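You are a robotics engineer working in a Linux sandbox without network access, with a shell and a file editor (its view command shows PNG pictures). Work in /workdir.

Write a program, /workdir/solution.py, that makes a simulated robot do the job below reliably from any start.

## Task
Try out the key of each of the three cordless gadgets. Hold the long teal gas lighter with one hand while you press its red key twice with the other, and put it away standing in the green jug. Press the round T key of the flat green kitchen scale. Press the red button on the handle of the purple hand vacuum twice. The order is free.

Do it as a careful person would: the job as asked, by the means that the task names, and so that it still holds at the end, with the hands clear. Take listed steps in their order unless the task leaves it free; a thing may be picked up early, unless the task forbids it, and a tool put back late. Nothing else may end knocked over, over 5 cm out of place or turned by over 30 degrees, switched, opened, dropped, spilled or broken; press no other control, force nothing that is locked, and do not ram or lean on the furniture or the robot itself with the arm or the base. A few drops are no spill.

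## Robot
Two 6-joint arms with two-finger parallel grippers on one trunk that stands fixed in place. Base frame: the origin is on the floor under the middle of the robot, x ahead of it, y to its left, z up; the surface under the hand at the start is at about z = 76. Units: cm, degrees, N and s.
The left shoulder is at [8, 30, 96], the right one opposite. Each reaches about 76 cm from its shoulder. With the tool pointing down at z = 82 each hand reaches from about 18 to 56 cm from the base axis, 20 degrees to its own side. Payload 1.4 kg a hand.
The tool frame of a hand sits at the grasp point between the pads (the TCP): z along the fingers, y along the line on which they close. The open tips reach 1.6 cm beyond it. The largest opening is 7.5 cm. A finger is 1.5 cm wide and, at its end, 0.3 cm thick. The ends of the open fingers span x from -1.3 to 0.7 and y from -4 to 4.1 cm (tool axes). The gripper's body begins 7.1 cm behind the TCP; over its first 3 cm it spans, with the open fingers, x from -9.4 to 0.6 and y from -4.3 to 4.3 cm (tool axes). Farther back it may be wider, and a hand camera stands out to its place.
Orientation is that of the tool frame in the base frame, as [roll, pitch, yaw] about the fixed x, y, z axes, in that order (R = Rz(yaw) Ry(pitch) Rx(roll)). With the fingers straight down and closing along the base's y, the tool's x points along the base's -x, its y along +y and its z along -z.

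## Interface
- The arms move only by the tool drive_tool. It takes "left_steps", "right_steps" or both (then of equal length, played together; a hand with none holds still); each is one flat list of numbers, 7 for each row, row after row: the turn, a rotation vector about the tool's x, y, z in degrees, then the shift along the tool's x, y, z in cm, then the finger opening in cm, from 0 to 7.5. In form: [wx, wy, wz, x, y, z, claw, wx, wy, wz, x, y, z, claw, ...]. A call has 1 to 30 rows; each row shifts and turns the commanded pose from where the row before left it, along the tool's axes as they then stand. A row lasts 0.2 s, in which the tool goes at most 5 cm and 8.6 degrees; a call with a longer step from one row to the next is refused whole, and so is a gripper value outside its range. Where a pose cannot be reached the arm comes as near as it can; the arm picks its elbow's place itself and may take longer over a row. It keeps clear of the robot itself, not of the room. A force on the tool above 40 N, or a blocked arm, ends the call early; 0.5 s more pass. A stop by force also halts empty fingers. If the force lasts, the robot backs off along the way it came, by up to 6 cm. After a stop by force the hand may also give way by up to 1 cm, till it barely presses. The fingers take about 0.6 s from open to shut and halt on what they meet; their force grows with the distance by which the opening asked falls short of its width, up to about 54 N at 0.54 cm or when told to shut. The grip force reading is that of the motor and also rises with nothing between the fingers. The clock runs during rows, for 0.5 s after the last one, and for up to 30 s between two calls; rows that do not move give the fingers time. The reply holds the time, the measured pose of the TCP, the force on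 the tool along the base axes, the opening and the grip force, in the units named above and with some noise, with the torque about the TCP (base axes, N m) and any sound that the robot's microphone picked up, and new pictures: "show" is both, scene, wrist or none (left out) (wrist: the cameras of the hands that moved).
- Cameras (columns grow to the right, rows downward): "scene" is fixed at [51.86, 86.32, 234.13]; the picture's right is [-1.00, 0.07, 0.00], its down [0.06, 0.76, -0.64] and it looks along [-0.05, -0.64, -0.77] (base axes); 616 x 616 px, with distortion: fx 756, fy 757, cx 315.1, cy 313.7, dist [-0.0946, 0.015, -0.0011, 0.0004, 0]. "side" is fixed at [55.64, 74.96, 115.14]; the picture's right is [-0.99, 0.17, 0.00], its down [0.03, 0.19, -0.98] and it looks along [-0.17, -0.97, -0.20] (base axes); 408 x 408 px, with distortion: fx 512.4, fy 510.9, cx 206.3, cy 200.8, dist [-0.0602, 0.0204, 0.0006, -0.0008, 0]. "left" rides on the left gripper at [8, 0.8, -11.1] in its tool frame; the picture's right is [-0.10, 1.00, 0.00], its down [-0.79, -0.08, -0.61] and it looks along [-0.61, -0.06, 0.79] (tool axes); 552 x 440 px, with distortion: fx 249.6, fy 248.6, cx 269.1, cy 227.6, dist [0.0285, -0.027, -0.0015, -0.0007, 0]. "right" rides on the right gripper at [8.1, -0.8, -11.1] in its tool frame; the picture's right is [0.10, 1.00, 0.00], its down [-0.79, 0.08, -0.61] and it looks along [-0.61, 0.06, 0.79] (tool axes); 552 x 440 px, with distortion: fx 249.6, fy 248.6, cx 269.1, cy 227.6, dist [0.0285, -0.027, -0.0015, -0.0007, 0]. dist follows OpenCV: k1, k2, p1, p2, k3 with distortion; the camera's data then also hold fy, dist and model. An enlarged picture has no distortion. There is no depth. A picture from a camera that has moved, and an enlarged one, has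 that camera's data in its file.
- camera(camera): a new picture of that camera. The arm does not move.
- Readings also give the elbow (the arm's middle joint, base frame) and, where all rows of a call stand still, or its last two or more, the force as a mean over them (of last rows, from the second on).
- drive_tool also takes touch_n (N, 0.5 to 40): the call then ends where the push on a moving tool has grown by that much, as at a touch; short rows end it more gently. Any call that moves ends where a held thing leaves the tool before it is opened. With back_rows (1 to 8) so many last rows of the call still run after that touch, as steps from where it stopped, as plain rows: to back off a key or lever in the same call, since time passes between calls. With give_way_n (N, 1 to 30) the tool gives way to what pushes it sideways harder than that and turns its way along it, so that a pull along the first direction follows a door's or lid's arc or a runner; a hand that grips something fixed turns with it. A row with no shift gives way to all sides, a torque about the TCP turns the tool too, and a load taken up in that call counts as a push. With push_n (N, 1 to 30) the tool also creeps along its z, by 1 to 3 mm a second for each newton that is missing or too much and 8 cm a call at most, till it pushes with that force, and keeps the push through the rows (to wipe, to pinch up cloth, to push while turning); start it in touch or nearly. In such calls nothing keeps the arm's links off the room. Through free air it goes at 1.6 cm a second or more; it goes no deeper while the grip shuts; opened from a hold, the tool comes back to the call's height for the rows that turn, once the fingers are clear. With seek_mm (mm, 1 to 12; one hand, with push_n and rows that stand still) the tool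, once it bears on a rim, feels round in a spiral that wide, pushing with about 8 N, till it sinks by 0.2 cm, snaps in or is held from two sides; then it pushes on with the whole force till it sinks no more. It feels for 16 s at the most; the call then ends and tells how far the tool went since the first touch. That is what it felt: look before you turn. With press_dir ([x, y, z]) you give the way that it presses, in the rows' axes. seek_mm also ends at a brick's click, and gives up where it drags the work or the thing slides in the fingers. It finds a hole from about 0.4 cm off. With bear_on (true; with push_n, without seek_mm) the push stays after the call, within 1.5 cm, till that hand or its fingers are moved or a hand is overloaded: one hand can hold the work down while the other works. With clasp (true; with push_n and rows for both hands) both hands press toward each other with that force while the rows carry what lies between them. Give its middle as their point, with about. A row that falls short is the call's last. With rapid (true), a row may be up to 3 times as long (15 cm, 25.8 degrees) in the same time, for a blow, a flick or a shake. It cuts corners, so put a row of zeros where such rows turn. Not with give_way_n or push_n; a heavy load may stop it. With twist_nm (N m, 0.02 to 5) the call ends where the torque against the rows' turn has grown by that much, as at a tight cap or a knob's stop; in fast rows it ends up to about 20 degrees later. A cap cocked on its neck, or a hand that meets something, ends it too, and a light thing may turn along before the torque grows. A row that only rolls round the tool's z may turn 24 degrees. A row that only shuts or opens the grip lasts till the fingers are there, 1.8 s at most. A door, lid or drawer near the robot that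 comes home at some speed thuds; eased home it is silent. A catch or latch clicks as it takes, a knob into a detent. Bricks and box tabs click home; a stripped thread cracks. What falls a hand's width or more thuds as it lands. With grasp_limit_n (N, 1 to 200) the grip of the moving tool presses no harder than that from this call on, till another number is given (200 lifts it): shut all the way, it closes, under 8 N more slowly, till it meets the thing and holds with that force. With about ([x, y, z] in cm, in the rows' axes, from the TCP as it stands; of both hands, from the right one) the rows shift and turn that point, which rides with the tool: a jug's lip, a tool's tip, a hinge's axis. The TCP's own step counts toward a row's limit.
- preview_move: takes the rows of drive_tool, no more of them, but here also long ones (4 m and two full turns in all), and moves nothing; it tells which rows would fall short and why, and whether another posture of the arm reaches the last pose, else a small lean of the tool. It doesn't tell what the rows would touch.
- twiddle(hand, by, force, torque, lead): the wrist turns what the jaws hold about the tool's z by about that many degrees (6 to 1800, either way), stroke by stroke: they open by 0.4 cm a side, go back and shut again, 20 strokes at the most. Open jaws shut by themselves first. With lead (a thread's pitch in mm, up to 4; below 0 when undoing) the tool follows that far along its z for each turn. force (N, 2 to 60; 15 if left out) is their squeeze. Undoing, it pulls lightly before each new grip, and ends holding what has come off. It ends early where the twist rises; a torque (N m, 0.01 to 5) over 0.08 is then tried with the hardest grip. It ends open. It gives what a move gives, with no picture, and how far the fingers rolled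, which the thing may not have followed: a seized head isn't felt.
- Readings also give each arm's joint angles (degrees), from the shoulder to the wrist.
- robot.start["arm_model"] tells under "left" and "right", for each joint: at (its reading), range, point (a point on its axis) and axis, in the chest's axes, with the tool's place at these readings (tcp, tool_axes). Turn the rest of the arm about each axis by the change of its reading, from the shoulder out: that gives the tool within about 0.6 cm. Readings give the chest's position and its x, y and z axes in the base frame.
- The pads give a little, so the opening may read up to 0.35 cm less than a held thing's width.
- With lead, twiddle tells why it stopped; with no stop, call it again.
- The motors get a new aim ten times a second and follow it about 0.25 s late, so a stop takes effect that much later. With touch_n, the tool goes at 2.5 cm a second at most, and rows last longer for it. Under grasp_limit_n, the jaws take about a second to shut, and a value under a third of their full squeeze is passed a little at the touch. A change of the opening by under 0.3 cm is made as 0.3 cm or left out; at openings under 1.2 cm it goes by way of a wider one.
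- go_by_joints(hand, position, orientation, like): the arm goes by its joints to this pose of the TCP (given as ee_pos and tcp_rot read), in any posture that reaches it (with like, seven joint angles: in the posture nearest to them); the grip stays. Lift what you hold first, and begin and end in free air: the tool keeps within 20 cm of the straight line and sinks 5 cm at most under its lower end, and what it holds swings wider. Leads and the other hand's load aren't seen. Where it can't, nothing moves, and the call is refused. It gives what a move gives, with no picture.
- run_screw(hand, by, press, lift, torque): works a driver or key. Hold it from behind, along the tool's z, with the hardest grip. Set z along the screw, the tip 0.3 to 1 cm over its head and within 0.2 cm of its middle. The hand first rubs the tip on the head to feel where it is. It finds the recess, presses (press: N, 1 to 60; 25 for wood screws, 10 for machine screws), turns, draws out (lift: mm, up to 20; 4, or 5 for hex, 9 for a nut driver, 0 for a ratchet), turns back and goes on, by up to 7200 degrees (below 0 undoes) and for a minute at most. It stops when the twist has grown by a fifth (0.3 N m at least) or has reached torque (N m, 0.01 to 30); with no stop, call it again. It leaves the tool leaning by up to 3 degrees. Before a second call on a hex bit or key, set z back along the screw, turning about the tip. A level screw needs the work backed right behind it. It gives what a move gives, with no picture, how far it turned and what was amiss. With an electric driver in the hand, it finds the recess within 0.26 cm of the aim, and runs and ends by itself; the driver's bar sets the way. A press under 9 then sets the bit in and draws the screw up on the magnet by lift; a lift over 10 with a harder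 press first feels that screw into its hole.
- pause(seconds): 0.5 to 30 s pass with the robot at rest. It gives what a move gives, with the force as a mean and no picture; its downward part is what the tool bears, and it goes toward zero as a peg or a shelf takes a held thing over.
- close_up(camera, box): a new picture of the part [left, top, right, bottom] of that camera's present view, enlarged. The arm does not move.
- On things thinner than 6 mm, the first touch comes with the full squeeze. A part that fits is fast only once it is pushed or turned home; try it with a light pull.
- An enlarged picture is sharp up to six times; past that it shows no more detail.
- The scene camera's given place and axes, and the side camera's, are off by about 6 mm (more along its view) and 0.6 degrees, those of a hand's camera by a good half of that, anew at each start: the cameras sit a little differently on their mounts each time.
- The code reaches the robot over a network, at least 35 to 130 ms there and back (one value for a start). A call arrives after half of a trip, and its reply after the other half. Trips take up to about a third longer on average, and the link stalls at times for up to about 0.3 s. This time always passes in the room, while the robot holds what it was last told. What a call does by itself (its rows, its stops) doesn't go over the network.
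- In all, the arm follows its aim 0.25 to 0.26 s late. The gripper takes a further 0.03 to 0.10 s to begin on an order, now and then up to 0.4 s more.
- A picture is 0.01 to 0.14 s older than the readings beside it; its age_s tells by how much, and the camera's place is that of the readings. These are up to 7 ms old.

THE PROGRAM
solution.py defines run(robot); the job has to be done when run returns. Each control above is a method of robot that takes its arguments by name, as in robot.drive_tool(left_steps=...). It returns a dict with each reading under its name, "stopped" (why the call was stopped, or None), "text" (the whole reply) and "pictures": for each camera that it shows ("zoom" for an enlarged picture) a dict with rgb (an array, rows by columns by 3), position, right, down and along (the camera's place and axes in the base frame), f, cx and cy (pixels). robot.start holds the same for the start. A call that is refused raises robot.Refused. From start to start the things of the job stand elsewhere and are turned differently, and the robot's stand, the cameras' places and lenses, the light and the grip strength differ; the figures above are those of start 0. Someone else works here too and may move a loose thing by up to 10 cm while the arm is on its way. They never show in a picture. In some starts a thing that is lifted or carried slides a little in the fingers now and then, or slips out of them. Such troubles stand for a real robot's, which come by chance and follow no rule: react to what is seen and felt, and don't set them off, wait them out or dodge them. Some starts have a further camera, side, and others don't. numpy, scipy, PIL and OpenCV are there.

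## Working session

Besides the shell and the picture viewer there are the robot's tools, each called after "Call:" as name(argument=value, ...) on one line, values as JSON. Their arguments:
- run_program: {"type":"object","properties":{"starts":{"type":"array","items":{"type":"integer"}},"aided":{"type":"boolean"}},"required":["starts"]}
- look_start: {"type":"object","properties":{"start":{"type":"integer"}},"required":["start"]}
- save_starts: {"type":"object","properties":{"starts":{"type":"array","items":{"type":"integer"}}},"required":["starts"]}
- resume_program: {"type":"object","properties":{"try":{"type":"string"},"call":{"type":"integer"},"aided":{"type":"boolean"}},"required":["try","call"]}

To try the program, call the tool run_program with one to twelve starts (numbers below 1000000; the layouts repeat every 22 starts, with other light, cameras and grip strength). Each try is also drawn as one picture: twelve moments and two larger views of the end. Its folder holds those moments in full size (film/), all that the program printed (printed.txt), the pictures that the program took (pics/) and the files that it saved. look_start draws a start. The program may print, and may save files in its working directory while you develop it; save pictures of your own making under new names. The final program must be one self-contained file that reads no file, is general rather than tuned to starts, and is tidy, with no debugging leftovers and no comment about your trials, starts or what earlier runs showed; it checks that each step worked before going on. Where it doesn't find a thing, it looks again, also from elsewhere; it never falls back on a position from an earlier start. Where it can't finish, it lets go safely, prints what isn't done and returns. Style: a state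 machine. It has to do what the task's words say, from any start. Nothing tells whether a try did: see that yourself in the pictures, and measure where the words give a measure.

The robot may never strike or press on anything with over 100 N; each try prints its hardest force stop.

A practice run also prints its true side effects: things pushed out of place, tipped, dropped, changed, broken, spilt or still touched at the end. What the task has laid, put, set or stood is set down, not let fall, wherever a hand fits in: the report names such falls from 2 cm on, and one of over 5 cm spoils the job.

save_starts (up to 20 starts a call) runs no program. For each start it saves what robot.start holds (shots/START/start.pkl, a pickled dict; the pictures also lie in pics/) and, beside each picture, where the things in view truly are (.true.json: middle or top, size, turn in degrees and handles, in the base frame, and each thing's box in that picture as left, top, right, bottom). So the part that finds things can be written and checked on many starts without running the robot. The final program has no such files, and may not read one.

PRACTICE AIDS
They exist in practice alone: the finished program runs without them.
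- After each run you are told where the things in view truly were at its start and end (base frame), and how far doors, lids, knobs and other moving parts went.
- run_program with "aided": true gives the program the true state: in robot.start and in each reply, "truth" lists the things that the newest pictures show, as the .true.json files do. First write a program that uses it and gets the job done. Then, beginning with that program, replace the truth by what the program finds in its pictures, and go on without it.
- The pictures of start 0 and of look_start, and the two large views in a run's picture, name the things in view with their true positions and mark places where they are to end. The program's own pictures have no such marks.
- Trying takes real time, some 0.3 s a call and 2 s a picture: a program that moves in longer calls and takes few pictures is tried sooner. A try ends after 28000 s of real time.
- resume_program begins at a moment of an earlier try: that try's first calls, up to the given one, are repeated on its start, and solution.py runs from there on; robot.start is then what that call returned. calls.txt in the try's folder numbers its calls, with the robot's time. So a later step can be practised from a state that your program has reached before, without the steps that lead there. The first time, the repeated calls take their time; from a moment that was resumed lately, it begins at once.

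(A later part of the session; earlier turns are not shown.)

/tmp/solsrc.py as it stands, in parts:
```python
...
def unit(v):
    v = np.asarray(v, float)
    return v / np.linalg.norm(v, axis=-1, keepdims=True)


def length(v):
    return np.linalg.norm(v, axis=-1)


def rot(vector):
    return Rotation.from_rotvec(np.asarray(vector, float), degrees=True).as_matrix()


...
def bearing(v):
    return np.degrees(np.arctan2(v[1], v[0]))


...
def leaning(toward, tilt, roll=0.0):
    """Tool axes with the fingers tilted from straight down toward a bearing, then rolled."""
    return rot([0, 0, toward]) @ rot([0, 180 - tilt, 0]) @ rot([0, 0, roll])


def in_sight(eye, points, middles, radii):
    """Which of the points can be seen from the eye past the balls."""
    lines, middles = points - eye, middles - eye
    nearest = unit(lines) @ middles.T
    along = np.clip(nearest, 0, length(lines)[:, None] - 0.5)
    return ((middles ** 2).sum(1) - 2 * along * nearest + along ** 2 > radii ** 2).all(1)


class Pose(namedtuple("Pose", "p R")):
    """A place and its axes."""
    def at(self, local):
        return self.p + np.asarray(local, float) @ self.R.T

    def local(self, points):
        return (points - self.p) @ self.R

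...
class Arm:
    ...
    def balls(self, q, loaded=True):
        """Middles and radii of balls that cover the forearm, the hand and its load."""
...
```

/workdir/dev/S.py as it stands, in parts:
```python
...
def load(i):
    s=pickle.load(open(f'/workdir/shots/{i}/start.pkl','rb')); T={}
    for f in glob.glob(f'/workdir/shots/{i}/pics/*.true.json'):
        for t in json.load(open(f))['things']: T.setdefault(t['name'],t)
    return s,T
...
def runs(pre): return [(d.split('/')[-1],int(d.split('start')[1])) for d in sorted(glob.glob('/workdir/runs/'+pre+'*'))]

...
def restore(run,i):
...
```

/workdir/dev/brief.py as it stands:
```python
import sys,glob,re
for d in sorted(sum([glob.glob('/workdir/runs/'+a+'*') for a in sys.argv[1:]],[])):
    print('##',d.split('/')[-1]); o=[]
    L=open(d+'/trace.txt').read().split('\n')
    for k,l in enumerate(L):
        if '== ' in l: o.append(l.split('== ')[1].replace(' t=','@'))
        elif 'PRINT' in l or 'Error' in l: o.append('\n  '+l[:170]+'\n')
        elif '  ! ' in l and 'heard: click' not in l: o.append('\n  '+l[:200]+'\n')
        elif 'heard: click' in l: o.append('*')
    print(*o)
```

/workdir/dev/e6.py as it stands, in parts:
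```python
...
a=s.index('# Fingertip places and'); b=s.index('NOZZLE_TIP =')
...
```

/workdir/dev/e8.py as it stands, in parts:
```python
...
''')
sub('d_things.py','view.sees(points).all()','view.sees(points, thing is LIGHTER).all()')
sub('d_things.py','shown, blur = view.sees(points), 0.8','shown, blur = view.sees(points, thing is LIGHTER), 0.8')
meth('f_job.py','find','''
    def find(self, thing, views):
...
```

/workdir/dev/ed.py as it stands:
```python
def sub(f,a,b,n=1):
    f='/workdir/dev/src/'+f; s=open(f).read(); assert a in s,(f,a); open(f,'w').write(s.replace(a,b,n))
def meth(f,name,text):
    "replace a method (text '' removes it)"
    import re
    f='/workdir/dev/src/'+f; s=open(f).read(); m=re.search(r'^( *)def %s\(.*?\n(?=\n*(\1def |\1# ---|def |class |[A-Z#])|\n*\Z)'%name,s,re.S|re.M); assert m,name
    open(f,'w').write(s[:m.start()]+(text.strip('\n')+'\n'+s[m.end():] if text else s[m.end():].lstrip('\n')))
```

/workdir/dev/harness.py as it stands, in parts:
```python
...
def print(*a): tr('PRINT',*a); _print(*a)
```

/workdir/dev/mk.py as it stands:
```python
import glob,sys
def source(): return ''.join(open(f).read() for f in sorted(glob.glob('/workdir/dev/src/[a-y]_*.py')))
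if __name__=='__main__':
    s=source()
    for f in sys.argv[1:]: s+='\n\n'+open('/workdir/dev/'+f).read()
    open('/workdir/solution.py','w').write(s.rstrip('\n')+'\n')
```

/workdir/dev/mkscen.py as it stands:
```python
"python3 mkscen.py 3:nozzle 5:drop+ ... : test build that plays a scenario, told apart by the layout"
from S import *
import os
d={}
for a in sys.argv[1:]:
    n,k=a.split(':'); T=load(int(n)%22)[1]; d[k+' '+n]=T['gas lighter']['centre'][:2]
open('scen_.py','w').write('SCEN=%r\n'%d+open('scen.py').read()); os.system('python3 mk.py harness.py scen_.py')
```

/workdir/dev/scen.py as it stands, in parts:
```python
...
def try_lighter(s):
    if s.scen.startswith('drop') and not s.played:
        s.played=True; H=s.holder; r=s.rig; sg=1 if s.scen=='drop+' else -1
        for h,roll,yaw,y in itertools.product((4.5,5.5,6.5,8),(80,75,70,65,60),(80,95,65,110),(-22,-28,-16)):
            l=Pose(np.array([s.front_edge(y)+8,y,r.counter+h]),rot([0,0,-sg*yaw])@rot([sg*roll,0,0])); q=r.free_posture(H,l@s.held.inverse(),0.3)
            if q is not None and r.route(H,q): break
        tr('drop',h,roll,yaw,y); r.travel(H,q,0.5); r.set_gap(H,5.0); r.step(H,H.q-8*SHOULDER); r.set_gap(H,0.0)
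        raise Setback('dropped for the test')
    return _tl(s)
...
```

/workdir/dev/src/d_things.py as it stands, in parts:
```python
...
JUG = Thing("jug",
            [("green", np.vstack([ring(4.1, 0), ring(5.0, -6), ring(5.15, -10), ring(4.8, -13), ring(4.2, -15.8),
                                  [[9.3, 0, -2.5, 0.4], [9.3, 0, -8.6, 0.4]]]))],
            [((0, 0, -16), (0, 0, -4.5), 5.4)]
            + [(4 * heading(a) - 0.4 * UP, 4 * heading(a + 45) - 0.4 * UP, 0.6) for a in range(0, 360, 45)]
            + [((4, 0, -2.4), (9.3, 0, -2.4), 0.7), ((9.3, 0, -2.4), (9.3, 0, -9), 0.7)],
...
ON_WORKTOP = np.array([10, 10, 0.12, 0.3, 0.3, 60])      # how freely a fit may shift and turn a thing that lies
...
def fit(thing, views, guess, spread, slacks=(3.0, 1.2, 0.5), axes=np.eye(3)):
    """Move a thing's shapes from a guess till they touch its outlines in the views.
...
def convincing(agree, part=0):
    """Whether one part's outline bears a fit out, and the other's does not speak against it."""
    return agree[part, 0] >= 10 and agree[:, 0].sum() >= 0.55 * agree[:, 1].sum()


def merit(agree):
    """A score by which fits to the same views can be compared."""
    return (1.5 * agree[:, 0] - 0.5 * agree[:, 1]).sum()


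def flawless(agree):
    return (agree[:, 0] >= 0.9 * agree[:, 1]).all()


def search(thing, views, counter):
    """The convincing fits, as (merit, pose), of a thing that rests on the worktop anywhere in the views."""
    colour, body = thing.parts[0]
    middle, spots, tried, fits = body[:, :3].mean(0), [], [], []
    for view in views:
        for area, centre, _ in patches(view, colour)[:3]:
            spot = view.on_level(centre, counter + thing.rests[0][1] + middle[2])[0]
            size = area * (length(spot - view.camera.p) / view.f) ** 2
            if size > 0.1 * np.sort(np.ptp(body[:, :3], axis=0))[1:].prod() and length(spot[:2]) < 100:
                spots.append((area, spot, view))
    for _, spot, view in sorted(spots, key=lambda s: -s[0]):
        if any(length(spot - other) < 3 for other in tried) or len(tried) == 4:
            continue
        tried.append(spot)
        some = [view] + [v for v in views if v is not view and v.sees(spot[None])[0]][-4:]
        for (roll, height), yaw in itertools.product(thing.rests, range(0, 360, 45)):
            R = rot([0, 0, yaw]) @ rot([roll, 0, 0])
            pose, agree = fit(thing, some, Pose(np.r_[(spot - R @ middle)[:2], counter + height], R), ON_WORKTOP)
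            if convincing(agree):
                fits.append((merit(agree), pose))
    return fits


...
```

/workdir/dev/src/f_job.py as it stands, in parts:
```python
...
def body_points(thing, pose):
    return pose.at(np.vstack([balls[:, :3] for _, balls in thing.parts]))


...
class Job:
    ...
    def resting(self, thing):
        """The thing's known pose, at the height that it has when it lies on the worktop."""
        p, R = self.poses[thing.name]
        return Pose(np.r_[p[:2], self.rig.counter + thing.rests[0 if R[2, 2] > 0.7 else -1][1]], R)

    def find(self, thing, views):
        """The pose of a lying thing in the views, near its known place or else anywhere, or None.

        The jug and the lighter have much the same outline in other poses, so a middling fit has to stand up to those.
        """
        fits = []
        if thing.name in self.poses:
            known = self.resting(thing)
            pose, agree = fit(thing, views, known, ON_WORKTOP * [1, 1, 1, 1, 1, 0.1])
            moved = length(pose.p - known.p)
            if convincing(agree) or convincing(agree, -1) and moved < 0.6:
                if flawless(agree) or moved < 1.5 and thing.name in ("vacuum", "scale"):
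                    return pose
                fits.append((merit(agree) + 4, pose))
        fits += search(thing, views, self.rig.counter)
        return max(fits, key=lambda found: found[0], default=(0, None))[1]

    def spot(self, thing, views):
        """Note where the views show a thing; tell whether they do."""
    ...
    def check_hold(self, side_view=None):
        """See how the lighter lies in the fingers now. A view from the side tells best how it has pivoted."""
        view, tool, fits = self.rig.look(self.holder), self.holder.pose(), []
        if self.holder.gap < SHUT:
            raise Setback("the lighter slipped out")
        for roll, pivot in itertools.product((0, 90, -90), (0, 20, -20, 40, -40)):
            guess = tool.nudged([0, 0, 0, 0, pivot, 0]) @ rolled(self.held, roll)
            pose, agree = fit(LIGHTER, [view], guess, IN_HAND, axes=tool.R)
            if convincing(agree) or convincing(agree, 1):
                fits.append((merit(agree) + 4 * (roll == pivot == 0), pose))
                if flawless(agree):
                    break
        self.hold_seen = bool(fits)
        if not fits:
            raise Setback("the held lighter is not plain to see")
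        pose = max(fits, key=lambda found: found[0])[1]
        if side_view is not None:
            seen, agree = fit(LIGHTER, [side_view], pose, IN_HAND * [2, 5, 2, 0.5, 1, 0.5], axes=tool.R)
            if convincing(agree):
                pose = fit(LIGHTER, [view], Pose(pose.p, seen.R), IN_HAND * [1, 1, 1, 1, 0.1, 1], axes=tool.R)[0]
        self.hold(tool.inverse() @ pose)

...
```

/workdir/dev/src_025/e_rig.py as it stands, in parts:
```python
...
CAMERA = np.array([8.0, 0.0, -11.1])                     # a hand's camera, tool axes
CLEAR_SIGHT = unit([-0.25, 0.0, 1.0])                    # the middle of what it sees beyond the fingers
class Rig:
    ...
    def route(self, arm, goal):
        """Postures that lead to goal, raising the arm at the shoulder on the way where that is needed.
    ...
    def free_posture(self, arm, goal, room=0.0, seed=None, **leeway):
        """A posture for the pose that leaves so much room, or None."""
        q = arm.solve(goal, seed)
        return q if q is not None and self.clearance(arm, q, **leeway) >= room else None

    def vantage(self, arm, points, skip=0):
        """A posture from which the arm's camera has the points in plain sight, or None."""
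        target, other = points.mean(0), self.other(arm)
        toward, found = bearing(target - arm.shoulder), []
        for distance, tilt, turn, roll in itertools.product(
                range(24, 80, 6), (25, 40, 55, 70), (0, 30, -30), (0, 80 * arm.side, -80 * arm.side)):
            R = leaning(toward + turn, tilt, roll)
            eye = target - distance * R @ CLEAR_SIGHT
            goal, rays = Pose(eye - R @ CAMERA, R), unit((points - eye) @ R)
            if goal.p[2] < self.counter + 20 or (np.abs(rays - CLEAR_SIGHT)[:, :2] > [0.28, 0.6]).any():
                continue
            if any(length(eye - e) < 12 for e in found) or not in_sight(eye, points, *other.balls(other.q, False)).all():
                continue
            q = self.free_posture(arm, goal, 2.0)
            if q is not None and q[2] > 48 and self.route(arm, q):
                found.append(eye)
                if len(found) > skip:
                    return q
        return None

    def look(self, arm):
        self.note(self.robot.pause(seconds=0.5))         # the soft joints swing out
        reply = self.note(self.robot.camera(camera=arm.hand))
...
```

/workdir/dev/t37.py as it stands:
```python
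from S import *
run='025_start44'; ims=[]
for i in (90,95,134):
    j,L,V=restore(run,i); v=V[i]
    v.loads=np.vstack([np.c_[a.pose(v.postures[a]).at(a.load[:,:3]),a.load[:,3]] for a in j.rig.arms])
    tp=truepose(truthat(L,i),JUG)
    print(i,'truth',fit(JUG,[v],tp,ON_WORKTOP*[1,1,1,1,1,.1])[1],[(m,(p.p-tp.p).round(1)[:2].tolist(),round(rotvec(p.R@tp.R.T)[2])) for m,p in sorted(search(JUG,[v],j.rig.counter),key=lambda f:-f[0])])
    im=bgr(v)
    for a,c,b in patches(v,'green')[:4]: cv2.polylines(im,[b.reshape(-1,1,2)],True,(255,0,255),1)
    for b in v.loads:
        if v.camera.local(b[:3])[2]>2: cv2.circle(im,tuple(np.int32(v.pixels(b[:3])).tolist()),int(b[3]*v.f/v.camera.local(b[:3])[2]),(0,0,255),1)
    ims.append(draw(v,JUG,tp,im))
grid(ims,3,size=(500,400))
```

View /workdir/dev/m1.png

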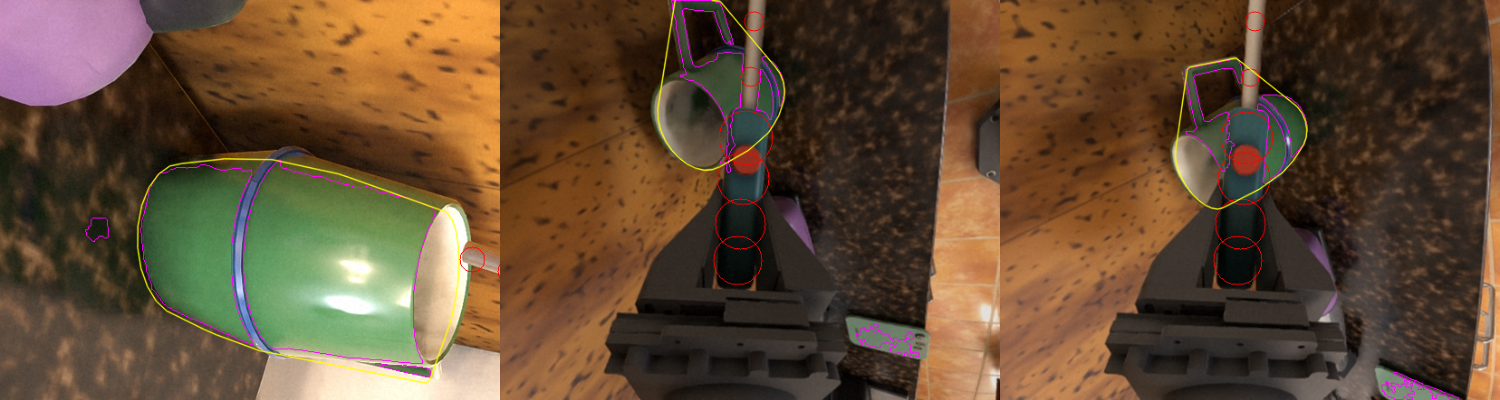

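```bash
cd /workdir/dev; cat > e9.py <<'EOF'
from ed import *
meth('e_rig.py','vantage','''
    def vantage(self, arm, points, skip=0):
        """A posture from which the arm's camera has the points in plain sight, beside its load if any, or None."""
        target, other = points.mean(0), self.other(arm)
        toward, found = bearing(target - arm.shoulder), []
        for distance, tilt, turn, roll, aside in itertools.product(
                range(24, 80, 6), (25, 40, 55, 70), (0, 30, -30), (0, 80 * arm.side, -80 * arm.side),
                (0.35, -0.35) if len(arm.load) else (0,)):
            R = leaning(toward + turn, tilt, roll)
            eye = target - distance * R @ unit(CLEAR_SIGHT + [0, aside, 0])
            goal, rays = Pose(eye - R @ CAMERA, R), unit((points - eye) @ R)
            if (goal.p[2] > self.counter + 20 and (np.abs(rays - CLEAR_SIGHT)[:, :2] < [0.28, 0.6]).all()
                    and all(length(eye - earlier) > 12 for earlier in found)
                    and in_sight(eye, points, *other.balls(other.q, False)).all()
                    and in_sight(CAMERA, goal.local(points), arm.load[:, :3], arm.load[:, 3]).all()):
                q = self.free_posture(arm, goal, 2.0)
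                if q is not None and q[2] > 48 and self.route(arm, q):
                    found.append(eye)
                    if len(found) > skip:
                        return q
        return None
''')
sub('d_things.py','def search(thing, views, counter):','def search(thing, views, counter, first_yaw):')
sub('d_things.py','R = rot([0, 0, yaw]) @ rot([roll, 0, 0])\n            pose, agree','R = rot([0, 0, first_yaw + yaw]) @ rot([roll, 0, 0])\n            pose, agree')
meth('f_job.py','find','''
    def find(self, thing, views):
        """The pose of a lying thing in the views, near its known place or else anywhere, or None.

        The jug and the lighter have much the same outline in other poses, so a middling fit has to stand up to those.
        """
        fits, yaw = [], 0.0
        if thing.name in self.poses:
            known = self.resting(thing)
            pose, agree = fit(thing, views, known, ON_WORKTOP * [1, 1, 1, 1, 1, 0.1])
            moved, yaw = length(pose.p - known.p), bearing(known.R[:, 0])
            if convincing(agree) or convincing(agree, -1) and moved < 0.6:
                if flawless(agree) or moved < 1.5 and thing.name in ("vacuum", "scale"):
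                    return pose
                fits.append((merit(agree) + 4, pose))
        fits += search(thing, views, self.rig.counter, yaw)
        return max(fits, key=lambda found: found[0], default=(0, None))[1]
''')
EOF
python3 e9.py; sed -i 's/search(JUG,\[v\],j.rig.counter)/search(JUG,[v],j.rig.counter,bearing(j.poses["jug"].R[:,0]))/' t37.py
cat > t38.py <<'EOF'
# loaded vantage on the jug, for the states at which stow began
from S import *
import re
for run,_ in sum([runs(a) for a in sys.argv[1:]],[]):
    T=open('/workdir/runs/%s/trace.txt'%run).read().split('\n')
    i=[int(re.match(r'\[(\d+)\]',l).group(1)) for l in T if '== stow' in l]
    if not i: continue
    j,L,V=restore(run,i[0]); r=j.rig; j.presser.q=j.presser.parked; P=body_points(JUG,j.poses['jug']); o=[]
    for arm,skip in ((j.holder,0),(j.holder,1),(j.presser,0)):
        t=time.time(); q=r.vantage(arm,P,skip)
        o.append(None if q is None else '%.0f cm h%.0f %.1fs'%(length(arm.pose(q).at(CAMERA)-P.mean(0)),arm.pose(q).at(CAMERA)[2]-r.counter,time.time()-t))
    print(run,o)
EOF
export OMP_NUM_THREADS=1 OPENBLAS_NUM_THREADS=1; python3 t37.py;  python3 t38.py 025 022 021
```

```text
90 truth [[19. 20.]] [(np.float64(16.0), [-0.3, 0.3], 4), (np.float64(13.0), [-0.4, 0.5], 32), (np.float64(13.0), [-0.6, 0.6], -167), (np.float64(13.0), [-0.5, 0.6], -167), (np.float64(12.5), [-0.8, 0.7], 67), (np.float64(12.5), [-0.5, 0.6], -118), (np.float64(10.5), [-0.5, 0.6], -26), (np.float64(9.0), [-0.4, 0.5], -75)]
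95 truth [[5. 6.]] [(np.float64(9.5), [-10.2, 54.9], 35)]
134 truth [[15. 15.]] [(np.float64(9.5), [2.9, -1.5], -20)]
025_start41 ['36 cm h33 0.2s', '36 cm h31 0.2s', '54 cm h35 0.4s']
025_start43 ['36 cm h33 0.0s', '36 cm h33 0.0s', '54 cm h23 0.1s']
025_start44 ['36 cm h31 0.0s', '36 cm h31 0.0s', None]
025_start49 ['36 cm h33 0.0s', '36 cm h31 0.1s', '54 cm h23 0.4s']
025_start55 ['36 cm h33 0.1s', '36 cm h31 0.1s', '54 cm h23 0.5s']
022_start14 ['36 cm h33 0.0s', '36 cm h31 0.1s', '54 cm h23 0.3s']
022_start15 ['36 cm h33 0.0s', '36 cm h31 0.1s', '54 cm h23 0.6s']
022_start16 ['36 cm h33 0.1s', '36 cm h33 0.2s', None]
022_start17 ['36 cm h31 0.3s', '36 cm h31 0.4s', '54 cm h35 0.4s']
022_start18 ['30 cm h36 0.1s', '36 cm h33 0.1s', '54 cm h23 0.4s']
022_start19 ['36 cm h33 0.1s', '36 cm h31 0.2s', '54 cm h35 0.4s']
022_start21 ['36 cm h31 0.1s', '36 cm h31 0.1s', '60 cm h38 0.5s']
021_start10 ['36 cm h33 0.1s', '36 cm h33 0.1s', '54 cm h23 0.4s']
021_start11 ['36 cm h33 0.0s', '36 cm h31 0.1s', '54 cm h23 0.5s']
021_start12 ['36 cm h34 0.0s', '36 cm h31 0.1s', '54 cm h23 0.3s']
021_start13 ['36 cm h33 0.1s', '36 cm h33 0.1s', '54 cm h23 0.5s']
021_start7 ['36 cm h31 0.1s', '36 cm h31 0.1s', None]
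021_start8 ['36 cm h31 0.1s', '36 cm h31 0.1s', '54 cm h35 0.3s']
021_start9 ['36 cm h31 0.1s', '36 cm h31 0.1s', None]
```

```bash
cd /workdir/dev; cat > e10.py <<'EOF'
from ed import *
meth('f_job.py','find','''
    def find(self, thing, views):
        """The pose of a lying thing in the views, near its known place or else anywhere, or None.

        The jug and the lighter have much the same outline in other poses, so a middling fit has to stand up to
        those. Only a good fit can show that a thing is far from where it was.
        """
        if thing.name not in self.poses:
            return best(search(thing, views, self.rig.counter, 0.0))
        known, fits = self.resting(thing), []
        pose, agree = fit(thing, views, known, ON_WORKTOP * [1, 1, 1, 1, 1, 0.1])
        moved = length(pose.p - known.p)
        if convincing(agree) or convincing(agree, -1) and moved < 0.6:
            if flawless(agree) or moved < 1.5 and thing.name in ("vacuum", "scale"):
                return pose
            fits.append((merit(agree) + 4, pose))
        fits += search(thing, views, self.rig.counter, bearing(known.R[:, 0]))
        return best([(score, pose) for score, pose in fits if score > 12 or length(pose.p - known.p) < 20])
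''')
sub('d_things.py','''def flawless(agree):''','''def best(fits):
    """The pose of the best of some fits (merit, pose), or None."""
    return max(fits, key=lambda found: found[0], default=(0, None))[1]


def flawless(agree):''')
sub('f_job.py','pose = max(fits, key=lambda found: found[0])[1]','pose = best(fits)')
EOF
python3 e10.py; export OMP_NUM_THREADS=1 OPENBLAS_NUM_THREADS=1; python3 mkscen.py 44:jugy 43:jugx 7:jugx 16:drop- 12:nozzle; cat scen_.py | head -1; python3 -c "import ast;ast.parse(open('/workdir/solution.py').read())"
```

```text
SCEN={'jugy 44': [51.7, -24.2], 'jugx 43': [47.7, -23.6], 'jugx 7': [47.9, -25.1], 'drop- 16': [50.9, -18.2], 'nozzle 12': [49.7, -20.5]}
```

```bash
cd /workdir/dev; python3 - <<'EOF'
s=open('scen.py').read()
s=s.replace("sg=1 if s.scen=='drop+' else -1","sg=-1 if s.scen=='drop-' else 1")
s=s.replace("(80,95,65,110),(-22","(-45,-30,-15,0,15) if s.scen=='dropx' else (80,95,65,110),(-22").replace("(80,75,70,65,60)","(80,75,70,65,60,55)")
open('scen.py','w').write(s)
EOF
python3 mkscen.py 44:jugy 43:jugx 7:jugx 16:dropx 12:nozzle; grep -n "dropx" /workdir/solution.py
```

```text
1479:SCEN={'jugy 44': [51.7, -24.2], 'jugx 43': [47.7, -23.6], 'jugx 7': [47.9, -25.1], 'dropx 16': [50.9, -18.2], 'nozzle 12': [49.7, -20.5]}
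1497:        for h,roll,yaw,y in itertools.product((4.5,5.5,6.5,8),(80,75,70,65,60,55),(-45,-30,-15,0,15) if s.scen=='dropx' else (80,95,65,110),(-22,-28,-16)):
```

Call:
run_program(starts=[44,7,16,12], aided=true)

```text
start 44: the program ran to its end; ended at 228 s after 140 calls; force stops 0; side effects: none; picture: runs/026_start44/film.png
truly, at the start (base frame, cm): gas lighter middle [51.7, -24.2, 77.5], turned 107.0 degrees; lighter trigger middle [52.9, -28.0, 79.4], slid to -0.0 (shut 0.0, open 0.4); jug middle [62.3, -54.8, 84.0], turned 72.0 degrees; kitchen scale tare button middle [47.5, 1.9, 77.4], slid to -0.0 (shut 0.0, open 0.2); hand vacuum power button middle [66.3, -25.6, 91.2], slid to -0.0 (shut 0.0, open 0.2); capsule lid middle [59.0, 38.3, 100.1], turned to -0.0 degrees (shut 0.0, open 100.0); coffee machine middle [65.7, 37.7, 87.6], turned -95.0 degrees; hand vacuum middle [67.0, -17.6, 83.6], turned -95.0 degrees; coffee key middle [68.1, 33.9, 96.5], slid to -0.0 (shut 0.0, open 0.4); kitchen scale middle [54.0, 5.3, 76.6], turned -95.0 degrees; water tank middle [75.7, 36.7, 86.7], turned -95.0 degrees; coffee machine cord middle [76.4, 27.6, 77.4]; toaster cancel button middle [63.1, 61.1, 79.8], slid to -0.0 (shut 0.0, open 0.2); coffee machine plug middle [81.0, 22.7, 86.0], turned -98.0 degrees; toaster browning dial middle [69.0, 60.1, 79.8], turned to 100.0 degrees (shut 0.0, open 250.0); sixth sideboard door middle [46.5, -17.4, 46.5], turned to 0.0 degrees (shut 0.0, open 95.0)
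truly, at the end (base frame, cm): gas lighter middle [62.9, -52.9, 88.0], turned -23.0 degrees; lighter trigger middle [60.0, -51.7, 91.2], slid to -0.0 (shut 0.0, open 0.4); jug middle [62.3, -54.8, 84.0], turned 72.0 degrees; kitchen scale tare button middle [47.5, 1.9, 77.4], slid to -0.0 (shut 0.0, open 0.2); hand vacuum power button middle [66.3, -25.6, 91.2], slid to -0.0 (shut 0.0, open 0.2); capsule lid middle [59.0, 38.3, 100.1], turned to -0.0 degrees (shut 0.0, open 100.0); coffee key middle [68.1, 33.9, 96.5], slid to -0.0 (shut 0.0, open 0.4); coffee machine middle [65.7, 37.7, 87.6], turned -95.0 degrees; hand vacuum middle [67.0, -17.6, 83.6], turned -95.0 degrees; kitchen scale middle [54.0, 5.3, 76.6], turned -95.0 degrees; water tank middle [75.7, 36.7, 86.7], turned -95.0 degrees
truly, parts that move: lighter trigger slides from 0 (shut) to 4 (open) mm: -0 at the start, -0 to -0 on the way, -0 at the end; kitchen scale tare button slides from 0 (shut) to 2 (open) mm: -0 at the start, -0 to -0 on the way, -0 at the end; hand vacuum power button slides from 0 (shut) to 2 (open) mm: -0 at the start, -0 to -0 on the way, -0 at the end; capsule lid turns from 0 (shut) to 100 (open) degrees: -0 at the start, -0 to -0 on the way, -0 at the end; coffee key slides from 0 (shut) to 4 (open) mm: -0 at the start, -0 to -0 on the way, -0 at the end; toaster cancel button slides from 0 (shut) to 2 (open) mm: -0 at the start, -0 to -0 on the way, -0 at the end; toaster browning dial turns from 0 (shut) to 250 (open) degrees: 100 at the start, 100 to 100 on the way, 100 at the end; sixth sideboard door turns from 0 (shut) to 95 (open) degrees: 0 at the start, 0 to 0 on the way, 0 at the end
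stow: the jug is not where it was

start 7: the program ran to its end; ended at 180 s after 108 calls; force stops 0; side effects: none; picture: runs/026_start7/film.png
truly, at the start (base frame, cm): gas lighter middle [47.9, -25.1, 77.5], turned 102.0 degrees; lighter trigger middle [48.8, -29.0, 79.4], slid to -0.0 (shut 0.0, open 0.4); jug middle [61.4, -53.2, 84.0], turned -156.0 degrees; kitchen scale tare button middle [47.5, 3.6, 77.4], slid to -0.0 (shut 0.0, open 0.2); hand vacuum power button middle [66.3, -23.9, 91.2], slid to -0.0 (shut 0.0, open 0.2); capsule lid middle [59.0, 38.3, 100.1], turned to -0.0 degrees (shut 0.0, open 100.0); coffee machine middle [65.7, 37.7, 87.6], turned -95.0 degrees; kitchen scale middle [54.0, 7.0, 76.6], turned -95.0 degrees; hand vacuum middle [67.0, -15.9, 83.6], turned -95.0 degrees; cup middle [52.9, -47.1, 58.5], turned -95.0 degrees; water tank middle [75.7, 36.7, 86.7], turned -95.0 degrees; coffee machine cord middle [76.4, 27.6, 77.4]; toaster cancel button middle [63.1, 61.1, 79.8], slid to -0.0 (shut 0.0, open 0.2); coffee machine plug middle [81.0, 22.7, 86.0], turned -98.0 degrees; toaster browning dial middle [69.0, 60.1, 79.8], turned to 100.0 degrees (shut 0.0, open 250.0); sixth sideboard door middle [46.5, -17.4, 46.5], turned to 0.0 degrees (shut 0.0, open 95.0)
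truly, at the end (base frame, cm): gas lighter middle [58.7, -54.2, 88.3], turned -24.0 degrees; lighter trigger middle [56.3, -52.9, 91.8], slid to -0.0 (shut 0.0, open 0.4); jug middle [61.4, -53.2, 84.0], turned -156.0 degrees; kitchen scale tare button middle [47.5, 3.6, 77.4], slid to -0.0 (shut 0.0, open 0.2); hand vacuum power button middle [66.3, -23.9, 91.2], slid to -0.0 (shut 0.0, open 0.2); capsule lid middle [59.0, 38.3, 100.1], turned to -0.0 degrees (shut 0.0, open 100.0); coffee key middle [68.1, 33.9, 96.5], slid to -0.0 (shut 0.0, open 0.4); coffee machine middle [65.7, 37.7, 87.6], turned -95.0 degrees; kitchen scale middle [54.0, 7.0, 76.6], turned -95.0 degrees; hand vacuum middle [67.0, -15.9, 83.6], turned -95.0 degrees; water tank middle [75.7, 36.7, 86.7], turned -95.0 degrees
truly, parts that move: lighter trigger slides from 0 (shut) to 4 (open) mm: -0 at the start, -0 to -0 on the way, -0 at the end; kitchen scale tare button slides from 0 (shut) to 2 (open) mm: -0 at the start, -0 to -0 on the way, -0 at the end; hand vacuum power button slides from 0 (shut) to 2 (open) mm: -0 at the start, -0 to -0 on the way, -0 at the end; capsule lid turns from 0 (shut) to 100 (open) degrees: -0 at the start, -0 to -0 on the way, -0 at the end; toaster cancel button slides from 0 (shut) to 2 (open) mm: -0 at the start, -0 to -0 on the way, -0 at the end; toaster browning dial turns from 0 (shut) to 250 (open) degrees: 100 at the start, 100 to 100 on the way, 100 at the end; sixth sideboard door turns from 0 (shut) to 95 (open) degrees: 0 at the start, 0 to 0 on the way, 0 at the end; coffee key slides from 0 (shut) to 4 (open) mm: -0 at the start, -0 to -0 on the way, -0 at the end
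stow: the jug is not where it was

start 16: the program ran to its end; ended at 124 s after 83 calls; force stops 0; side effects: lighter is still touched; picture: runs/026_start16/film.png
truly, at the start (base frame, cm): gas lighter middle [50.9, -18.2, 77.5], turned 97.0 degrees; lighter trigger middle [51.4, -22.2, 79.4], slid to -0.0 (shut 0.0, open 0.4); jug middle [53.0, -54.7, 84.0], turned 148.0 degrees; kitchen scale tare button middle [42.5, -0.8, 77.4], slid to -0.0 (shut 0.0, open 0.2); hand vacuum power button middle [61.3, -28.3, 91.2], slid to -0.0 (shut 0.0, open 0.2); hand vacuum middle [62.0, -20.3, 83.6], turned -95.0 degrees; capsule lid middle [54.0, 33.3, 100.1], turned to -0.0 degrees (shut 0.0, open 100.0); coffee machine middle [60.7, 32.7, 87.6], turned -95.0 degrees; kitchen scale middle [49.0, 2.6, 76.6], turned -95.0 degrees; cup middle [47.9, -52.1, 58.5], turned -95.0 degrees; water tank middle [70.7, 31.7, 86.7], turned -95.0 degrees; sixth sideboard door middle [41.5, -22.4, 46.5], turned to 0.0 degrees (shut 0.0, open 95.0); toaster browning dial middle [64.0, 55.1, 79.8], turned to 100.0 degrees (shut 0.0, open 250.0); coffee machine cord middle [71.4, 22.6, 77.4]
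truly, at the end (base frame, cm): gas lighter middle [46.6, -18.1, 81.6], turned 88.0 degrees; lighter trigger middle [46.5, -22.1, 83.5], slid to -0.0 (shut 0.0, open 0.4); jug middle [53.0, -54.7, 84.0], turned 148.0 degrees; kitchen scale tare button middle [42.5, -0.8, 77.4], slid to -0.0 (shut 0.0, open 0.2); hand vacuum power button middle [61.3, -28.3, 91.2], slid to -0.0 (shut 0.0, open 0.2); hand vacuum middle [62.0, -20.3, 83.6], turned -95.0 degrees; capsule lid middle [54.0, 33.3, 100.1], turned to -0.0 degrees (shut 0.0, open 100.0); kitchen scale middle [49.0, 2.6, 76.6], turned -95.0 degrees; coffee machine middle [60.7, 32.7, 87.6], turned -95.0 degrees; cup middle [47.9, -52.1, 58.5], turned -95.0 degrees; sixth sideboard door middle [41.5, -22.4, 46.5], turned to 0.0 degrees (shut 0.0, open 95.0); water tank middle [70.7, 31.7, 86.7], turned -95.0 degrees
truly, parts that move: lighter trigger slides from 0 (shut) to 4 (open) mm: -0 at the start, -0 to -0 on the way, -0 at the end; kitchen scale tare button slides from 0 (shut) to 2 (open) mm: -0 at the start, -0 to -0 on the way, -0 at the end; hand vacuum power button slides from 0 (shut) to 2 (open) mm: -0 at the start, -0 to -0 on the way, -0 at the end; capsule lid turns from 0 (shut) to 100 (open) degrees: -0 at the start, -0 to -0 on the way, -0 at the end; sixth sideboard door turns from 0 (shut) to 95 (open) degrees: 0 at the start, 0 to 0 on the way, 0 at the end; toaster browning dial turns from 0 (shut) to 250 (open) degrees: 100 at the start, 100 to 100 on the way, 100 at the end; toaster cancel button slides from 0 (shut) to 2 (open) mm: -0 at the start, -0 to -0 on the way, -0 at the end; coffee key slides from 0 (shut) to 4 (open) mm: -0 at the start, -0 to -0 on the way, -0 at the end
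~~~~~~~~~^^
  File "solution.py", line 849, in run
    following = state()
  File "solution.py", line 1500, in try_lighter
    tr('drop',h,roll,yaw,y); r.travel(H,q,0.5); r.set_gap(H,5.0); r.step(H,H.q-8*SHOULDER); r.set_gap(H,0.0)
                             ~~~~~~~~^^^^^^^^^
  File "solution.py", line 685, in travel
    way = self.route(arm, goal)
  File "solution.py", line 674, in route
    ends = np.array([arm.q, goal])
ValueError: setting an array element with a sequence. The requested array has an inhomogeneous shape after 1 dimensions. The detected shape was (2,) + inhomogeneous part.

start 12: the program ran to its end; ended at 306 s after 192 calls; force stops 0; side effects: none; picture: runs/026_start12/film.png
truly, at the start (base frame, cm): gas lighter middle [49.7, -20.5, 77.5], turned -76.0 degrees; lighter trigger middle [48.7, -16.6, 79.4], slid to -0.0 (shut 0.0, open 0.4); jug middle [49.5, -52.9, 84.0], turned 57.0 degrees; kitchen scale tare button middle [47.5, 6.0, 77.4], slid to -0.0 (shut 0.0, open 0.2); hand vacuum power button middle [66.3, -21.5, 91.2], slid to -0.0 (shut 0.0, open 0.2); capsule lid middle [59.0, 38.3, 100.1], turned to -0.0 degrees (shut 0.0, open 100.0); coffee machine middle [65.7, 37.7, 87.6], turned -95.0 degrees; kitchen scale middle [54.0, 9.4, 76.6], turned -95.0 degrees; coffee key middle [68.1, 33.9, 96.5], slid to -0.0 (shut 0.0, open 0.4); hand vacuum middle [67.0, -13.5, 83.6], turned -95.0 degrees; water tank middle [75.7, 36.7, 86.7], turned -95.0 degrees; coffee machine cord middle [76.4, 27.6, 77.4]; toaster cancel button middle [63.1, 61.1, 79.8], slid to -0.0 (shut 0.0, open 0.2); coffee machine plug middle [81.0, 22.7, 86.0], turned -98.0 degrees; toaster browning dial middle [69.0, 60.1, 79.8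], turned to 100.0 degrees (shut 0.0, open 250.0); sixth sideboard door middle [46.5, -17.4, 46.5], turned to 0.0 degrees (shut 0.0, open 95.0)
truly, at the end (base frame, cm): gas lighter middle [50.6, -51.1, 88.0], turned -23.0 degrees; lighter trigger middle [47.8, -49.8, 91.2], slid to -0.0 (shut 0.0, open 0.4); jug middle [49.5, -52.9, 84.0], turned 57.0 degrees; kitchen scale tare button middle [47.5, 6.0, 77.4], slid to -0.0 (shut 0.0, open 0.2); hand vacuum power button middle [66.3, -21.5, 91.2], slid to -0.0 (shut 0.0, open 0.2); capsule lid middle [59.0, 38.3, 100.1], turned to -0.0 degrees (shut 0.0, open 100.0); coffee key middle [68.1, 33.9, 96.5], slid to -0.0 (shut 0.0, open 0.4); coffee machine middle [65.7, 37.7, 87.6], turned -95.0 degrees; kitchen scale middle [54.0, 9.4, 76.6], turned -95.0 degrees; hand vacuum middle [67.0, -13.5, 83.6], turned -95.0 degrees; water tank middle [75.7, 36.7, 86.7], turned -95.0 degrees
truly, parts that move: lighter trigger slides from 0 (shut) to 4 (open) mm: -0 at the start, -0 to 3.9 on the way, -0 at the end; kitchen scale tare button slides from 0 (shut) to 2 (open) mm: -0 at the start, -0 to -0 on the way, -0 at the end; hand vacuum power button slides from 0 (shut) to 2 (open) mm: -0 at the start, -0 to -0 on the way, -0 at the end; capsule lid turns from 0 (shut) to 100 (open) degrees: -0 at the start, -0 to -0 on the way, -0 at the end; coffee key slides from 0 (shut) to 4 (open) mm: -0 at the start, -0 to -0 on the way, -0 at the end; toaster cancel button slides from 0 (shut) to 2 (open) mm: -0 at the start, -0 to -0 on the way, -0 at the end; toaster browning dial turns from 0 (shut) to 250 (open) degrees: 100 at the start, 100 to 100 on the way, 100 at the end; sixth sideboard door turns from 0 (shut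) to 95 (open) degrees: 0 at the start, 0 to 0 on the way, 0 at the end
pick_up: the lighter was out of sight
pick_up: the lighter was out of sight
pick_up: the held lighter is not plain to see
```

```bash
cd /workdir/dev; python3 brief.py 026; sed -n '/== pick_up/,$p' /workdir/runs/026_start12/trace.txt | cut -c1-190 | head -70
```

```text
## 026_start12
survey@0 pick_up@36 
  [46] PRINT pick_up: the lighter was out of sight
 recover@68 pick_up@70 
  [62] PRINT pick_up: the lighter was out of sight
 recover@95 pick_up@97 
  [84] PRINT pick_up: the held lighter is not plain to see
 recover@127 shift@129 pick_up@140 try_lighter@171 * try_lighter@220 * stow@240 verify@294 finish@297
## 026_start16
survey@0 pick_up@38 shift@78 pick_up@90 
  ValueError: setting an array element with a sequence. The requested array has an inhomogeneous shape after 1 dimensions. The detected shape was (2,) + inhomogeneous part.
 
  [83] PRINT ~~~~~~~~~^^
 
  ValueError: setting an array element with a sequence. The requested array has an inhomogeneous shape after 1 dimensions. The detected shape was (2,) + inhomogeneous part.

## 026_start44
survey@0 pick_up@36 shift@84 pick_up@96 stow@129 
  [97] PRINT stow: the jug is not where it was
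 recover@162 stow@164 verify@213 finish@219
## 026_start7
survey@0 pick_up@38 stow@79 
  [65] PRINT stow: the jug is not where it was
 recover@112 stow@114 verify@166 finish@171
[31] == pick_up t=36
[35]     fit jug 1 [[15, 15]]
[35]   at jug [ 50.77 -51.02  92.16] yaw -121 up [ 0. -0.  1.] | err [-0.01 -0.09  0.16] true -123.0
[38]     fit lighter 1 [[24, 24], [24, 24]]
[38]   at lighter [ 48.68 -16.45  79.99] yaw -76 up [0. 0. 1.] | err [-0.02  0.15  0.19] true (-76.0, 0)
[38]   grip Grip(lean=-40, slant=0, side=1, back=-6.5, play=2.2)
[43]     fit lighter 1 [[5, 18], [10, 11]]
[46]     fit lighter 1 [[24, 24], [24, 24]]
[46]   at lighter [ 48.7  -16.48  79.99] yaw -76 up [0. 0. 1.] | err [0.   0.12 0.19] true (-76.0, 0)
[46] PRINT pick_up: the lighter was out of sight
[46] == recover t=68
[47] == pick_up t=70
[51]     fit jug 1 [[15, 15]]
[51]   at jug [ 50.65 -51.    92.18] yaw -121 up [ 0. -0.  1.] | err [-0.13 -0.07  0.18] true -123.0
[54]     fit lighter 1 [[24, 24], [24, 24]]
[54]   at lighter [ 48.67 -16.48  79.99] yaw -76 up [0.01 0.   1.  ] | err [-0.03  0.12  0.19] true (-76.0, 0)
[54]   grip Grip(lean=-40, slant=0, side=1, back=-6.5, play=2.2)
[59]     fit lighter 1 [[6, 18], [10, 11]]
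[62]     fit lighter 1 [[24, 24], [24, 24]]
[62]   at lighter [ 48.67 -16.48  80.02] yaw -76 up [ 0.01 -0.    1.  ] | err [-0.03  0.12  0.22] true (-76.0, 0)
[62] PRINT pick_up: the lighter was out of sight
[62] == recover t=95
[63] == pick_up t=97
[67]     fit jug 1 [[15, 15]]
[67]   at jug [ 50.65 -50.96  92.18] yaw -121 up [ 0. -0.  1.] | err [-0.13 -0.03  0.18] true -123.0
[70]     fit lighter 1 [[24, 24], [24, 24]]
[70]   at lighter [ 48.63 -16.45  79.97] yaw -76 up [ 0.01 -0.    1.  ] | err [-0.07  0.15  0.17] true (-76.0, 0)
[70]   grip Grip(lean=0, slant=0, side=1, back=-6.5, play=2.2)
[75]     fit lighter 1 [[4, 12], [24, 24]]
[75]   at lighter [ 48.61 -16.53  79.83] yaw -73 up [ 0.01 -0.    1.  ] | err [-0.09  0.07  0.03] true (-76.0, 0)
[84]     fit lighter 1 [[0, 0], [0, 0]]
[84]     fit lighter 1 [[0, 0], [0, 0]]
[84]     fit lighter 1 [[0, 0], [0, 0]]
[84]     fit lighter 1 [[0, 0], [0, 0]]
[84]     fit lighter 1 [[0, 0], [0, 0]]
[84]     fit lighter 1 [[0, 0], [0, 0]]
[84]     fit lighter 1 [[0, 0], [0, 0]]
[84]     fit lighter 1 [[0, 0], [0, 0]]
[84]     fit lighter 1 [[0, 0], [0, 0]]
[84]     fit lighter 1 [[0, 0], [0, 0]]
[84]     fit lighter 1 [[0, 0], [0, 0]]
[84]     fit lighter 1 [[0, 0], [0, 0]]
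[84]     fit lighter 1 [[0, 0], [0, 0]]
[84]     fit lighter 1 [[0, 0], [0, 0]]
[84]     fit lighter 1 [[0, 0], [0, 0]]
[84] PRINT pick_up: the held lighter is not plain to see
[84] == recover t=127
[85] == shift t=129
[90]   at lighter [ 49.42 -18.    79.95] yaw -80 up [0. 0. 1.] | err [0.02 0.2  0.15] true (-80.0, 0)
[91] == pick_up t=140
[95]     fit jug 1 [[15, 15]]
[95]   at jug [ 50.62 -50.94  92.18] yaw -121 up [ 0. -0.  1.] | err [-0.16 -0.01  0.18] true -123.0
[98]     fit lighter 1 [[24, 24], [24, 24]]
[98]   at lighter [ 49.46 -18.02  79.98] yaw -79 up [ 0. -0.  1.] | err [0.06 0.18 0.18] true (-80.0, 0)
[98]   grip Grip(lean=30, slant=10, side=1, back=2.5, play=2.2)
[103]     fit lighter 1 [[24, 24], [24, 24]]
[103]   at lighter [ 49.24 -18.19  79.96] yaw -79 up [ 0. -0.  1.] | err [-0.16  0.01  0.16] true (-80.0, 0)
[113]     fit lighter 1 [[12, 12], [24, 24]]
[113]   hold [ 2.96  0.04 -0.1 ] [ -1.34 -31.3    0.04] gap 2.32 lighter [ 48.76 -18.1   84.17] yaw -79 up [-0.15 -0.06  0.99] | err [-0.07 -0.08  0.08] true (-79.0, 10)
[113] == try_lighter t=171
[121]     fit lighter 1 [[12, 12], [24, 24]]
[121]   hold [ 2.72  0.13 -0.11] [ -0.76 -27.09  -0.43] gap 2.32 lighter [ 53.38 -12.21  84.3 ] yaw 84 up [-0.75  0.06  0.65] | err [ 0.18 -0.06  0.13] true (81.0, 48)
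[127]     fit lighter 1 [[7, 7], [24, 24]]
[127]     fit lighter 1 [[12, 12], [24, 24]]
[127]     fit lighter 1 [[7, 7], [24, 24]]
[127]   hold [ 2.78  0.1  -0.07] [  0.87 -29.43  -0.75] gap 2.32 lighter [ 53.41 -12.22  84.27] yaw 82 up [-0.73  0.1   0.67] | err [ 0.21 -0.07  0.11] true (81.0, 48)
[128]     fit lighter 2 [[25, 25], [48, 48]]
[128]   sight [ 0.24 -0.37  0.02]
[129]     off [-0.03 -0.02  1.51] F [-6.4, 4.4, 0.0] clicks 0 now [-0.0, -0.0, -0.0]
[130]     off [-0.23 -0.36  1.04] F [-2.6, 2.3, 0.5] clicks 0 now [-0.0, -0.0, -0.0]
```

```bash
cd /workdir/dev; python3 mk.py; awk 'length>120{print FILENAME": "FNR": "length": "$0}' src/*.py; python3 -m pyflakes /workdir/solution.py 2>&1 | head; python3 - <<'EOF'
import ast,re,collections
s=open('/workdir/solution.py').read(); t=ast.parse(s)
names=set()
for n in ast.walk(t):
    if isinstance(n,(ast.FunctionDef,ast.ClassDef)): names.add(n.name)
    if isinstance(n,ast.Name) and isinstance(n.ctx,ast.Store): names.add(n.id)
    if isinstance(n,ast.Attribute) and isinstance(n.ctx,ast.Store): names.add(n.attr)
    if isinstance(n,ast.arg): names.add(n.arg)
used=collections.Counter()
for n in ast.walk(t):
    if isinstance(n,ast.Name) and isinstance(n.ctx,ast.Load): used[n.id]+=1
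    if isinstance(n,ast.Attribute) and isinstance(n.ctx,ast.Load): used[n.attr]+=1
print('unused',[n for n in names if not used[n]])
for f in ast.walk(t):
    if isinstance(f,ast.FunctionDef):
        st={n.id for n in ast.walk(f) if isinstance(n,ast.Name) and isinstance(n.ctx,ast.Store)}|{a.arg for a in f.args.args}
        ld={n.id for n in ast.walk(f) if isinstance(n,ast.Name) and isinstance(n.ctx,ast.Load)}
        if st-ld-{'_','self'}: print(f.name,st-ld-{'_','self'})
print([ (f.name) for f in ast.walk(t) if isinstance(f,ast.FunctionDef) and not ast.get_docstring(f) and len(f.body)>2])
EOF
```

```text
src/c_view.py: 77: 121:             pixels = pixels if image is grey else view.pixels(grid[0, 0] + np.c_[pixels[:, 0] / 7, np.zeros(len(spots))])
src/c_view.py: 100: 122:             agree = cv2.findEssentialMat(a[:, :2] / a[:, 2:], b[:, :2] / b[:, 2:], np.eye(3), cv2.RANSAC, 0.999, 0.003)[1]
src/d_things.py: 41: 122:                [((-6, 0, -9.5), (10, 0, -9.8), 5.6), ((10, 0, -10.5), (24, 0, -12), 4.4), ((-8, 0, -2), (1, 0, -2), 1.7)],
src/f_job.py: 614: 125:                     q = None if q is None else rig.free_posture(arm, self.stowing_pose(plan, depth), -1.0, q, ignore=["arm"])
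python3.13: No module named pyflakes
unused ['__init__', '_', '__matmul__']
['colour_mask', '__init__', '__init__', 'pixels', '__init__', 'note', 'travel', 'look', '__init__', 'run', 'try_vacuum', 'grip_pose', 'lay_down']
```

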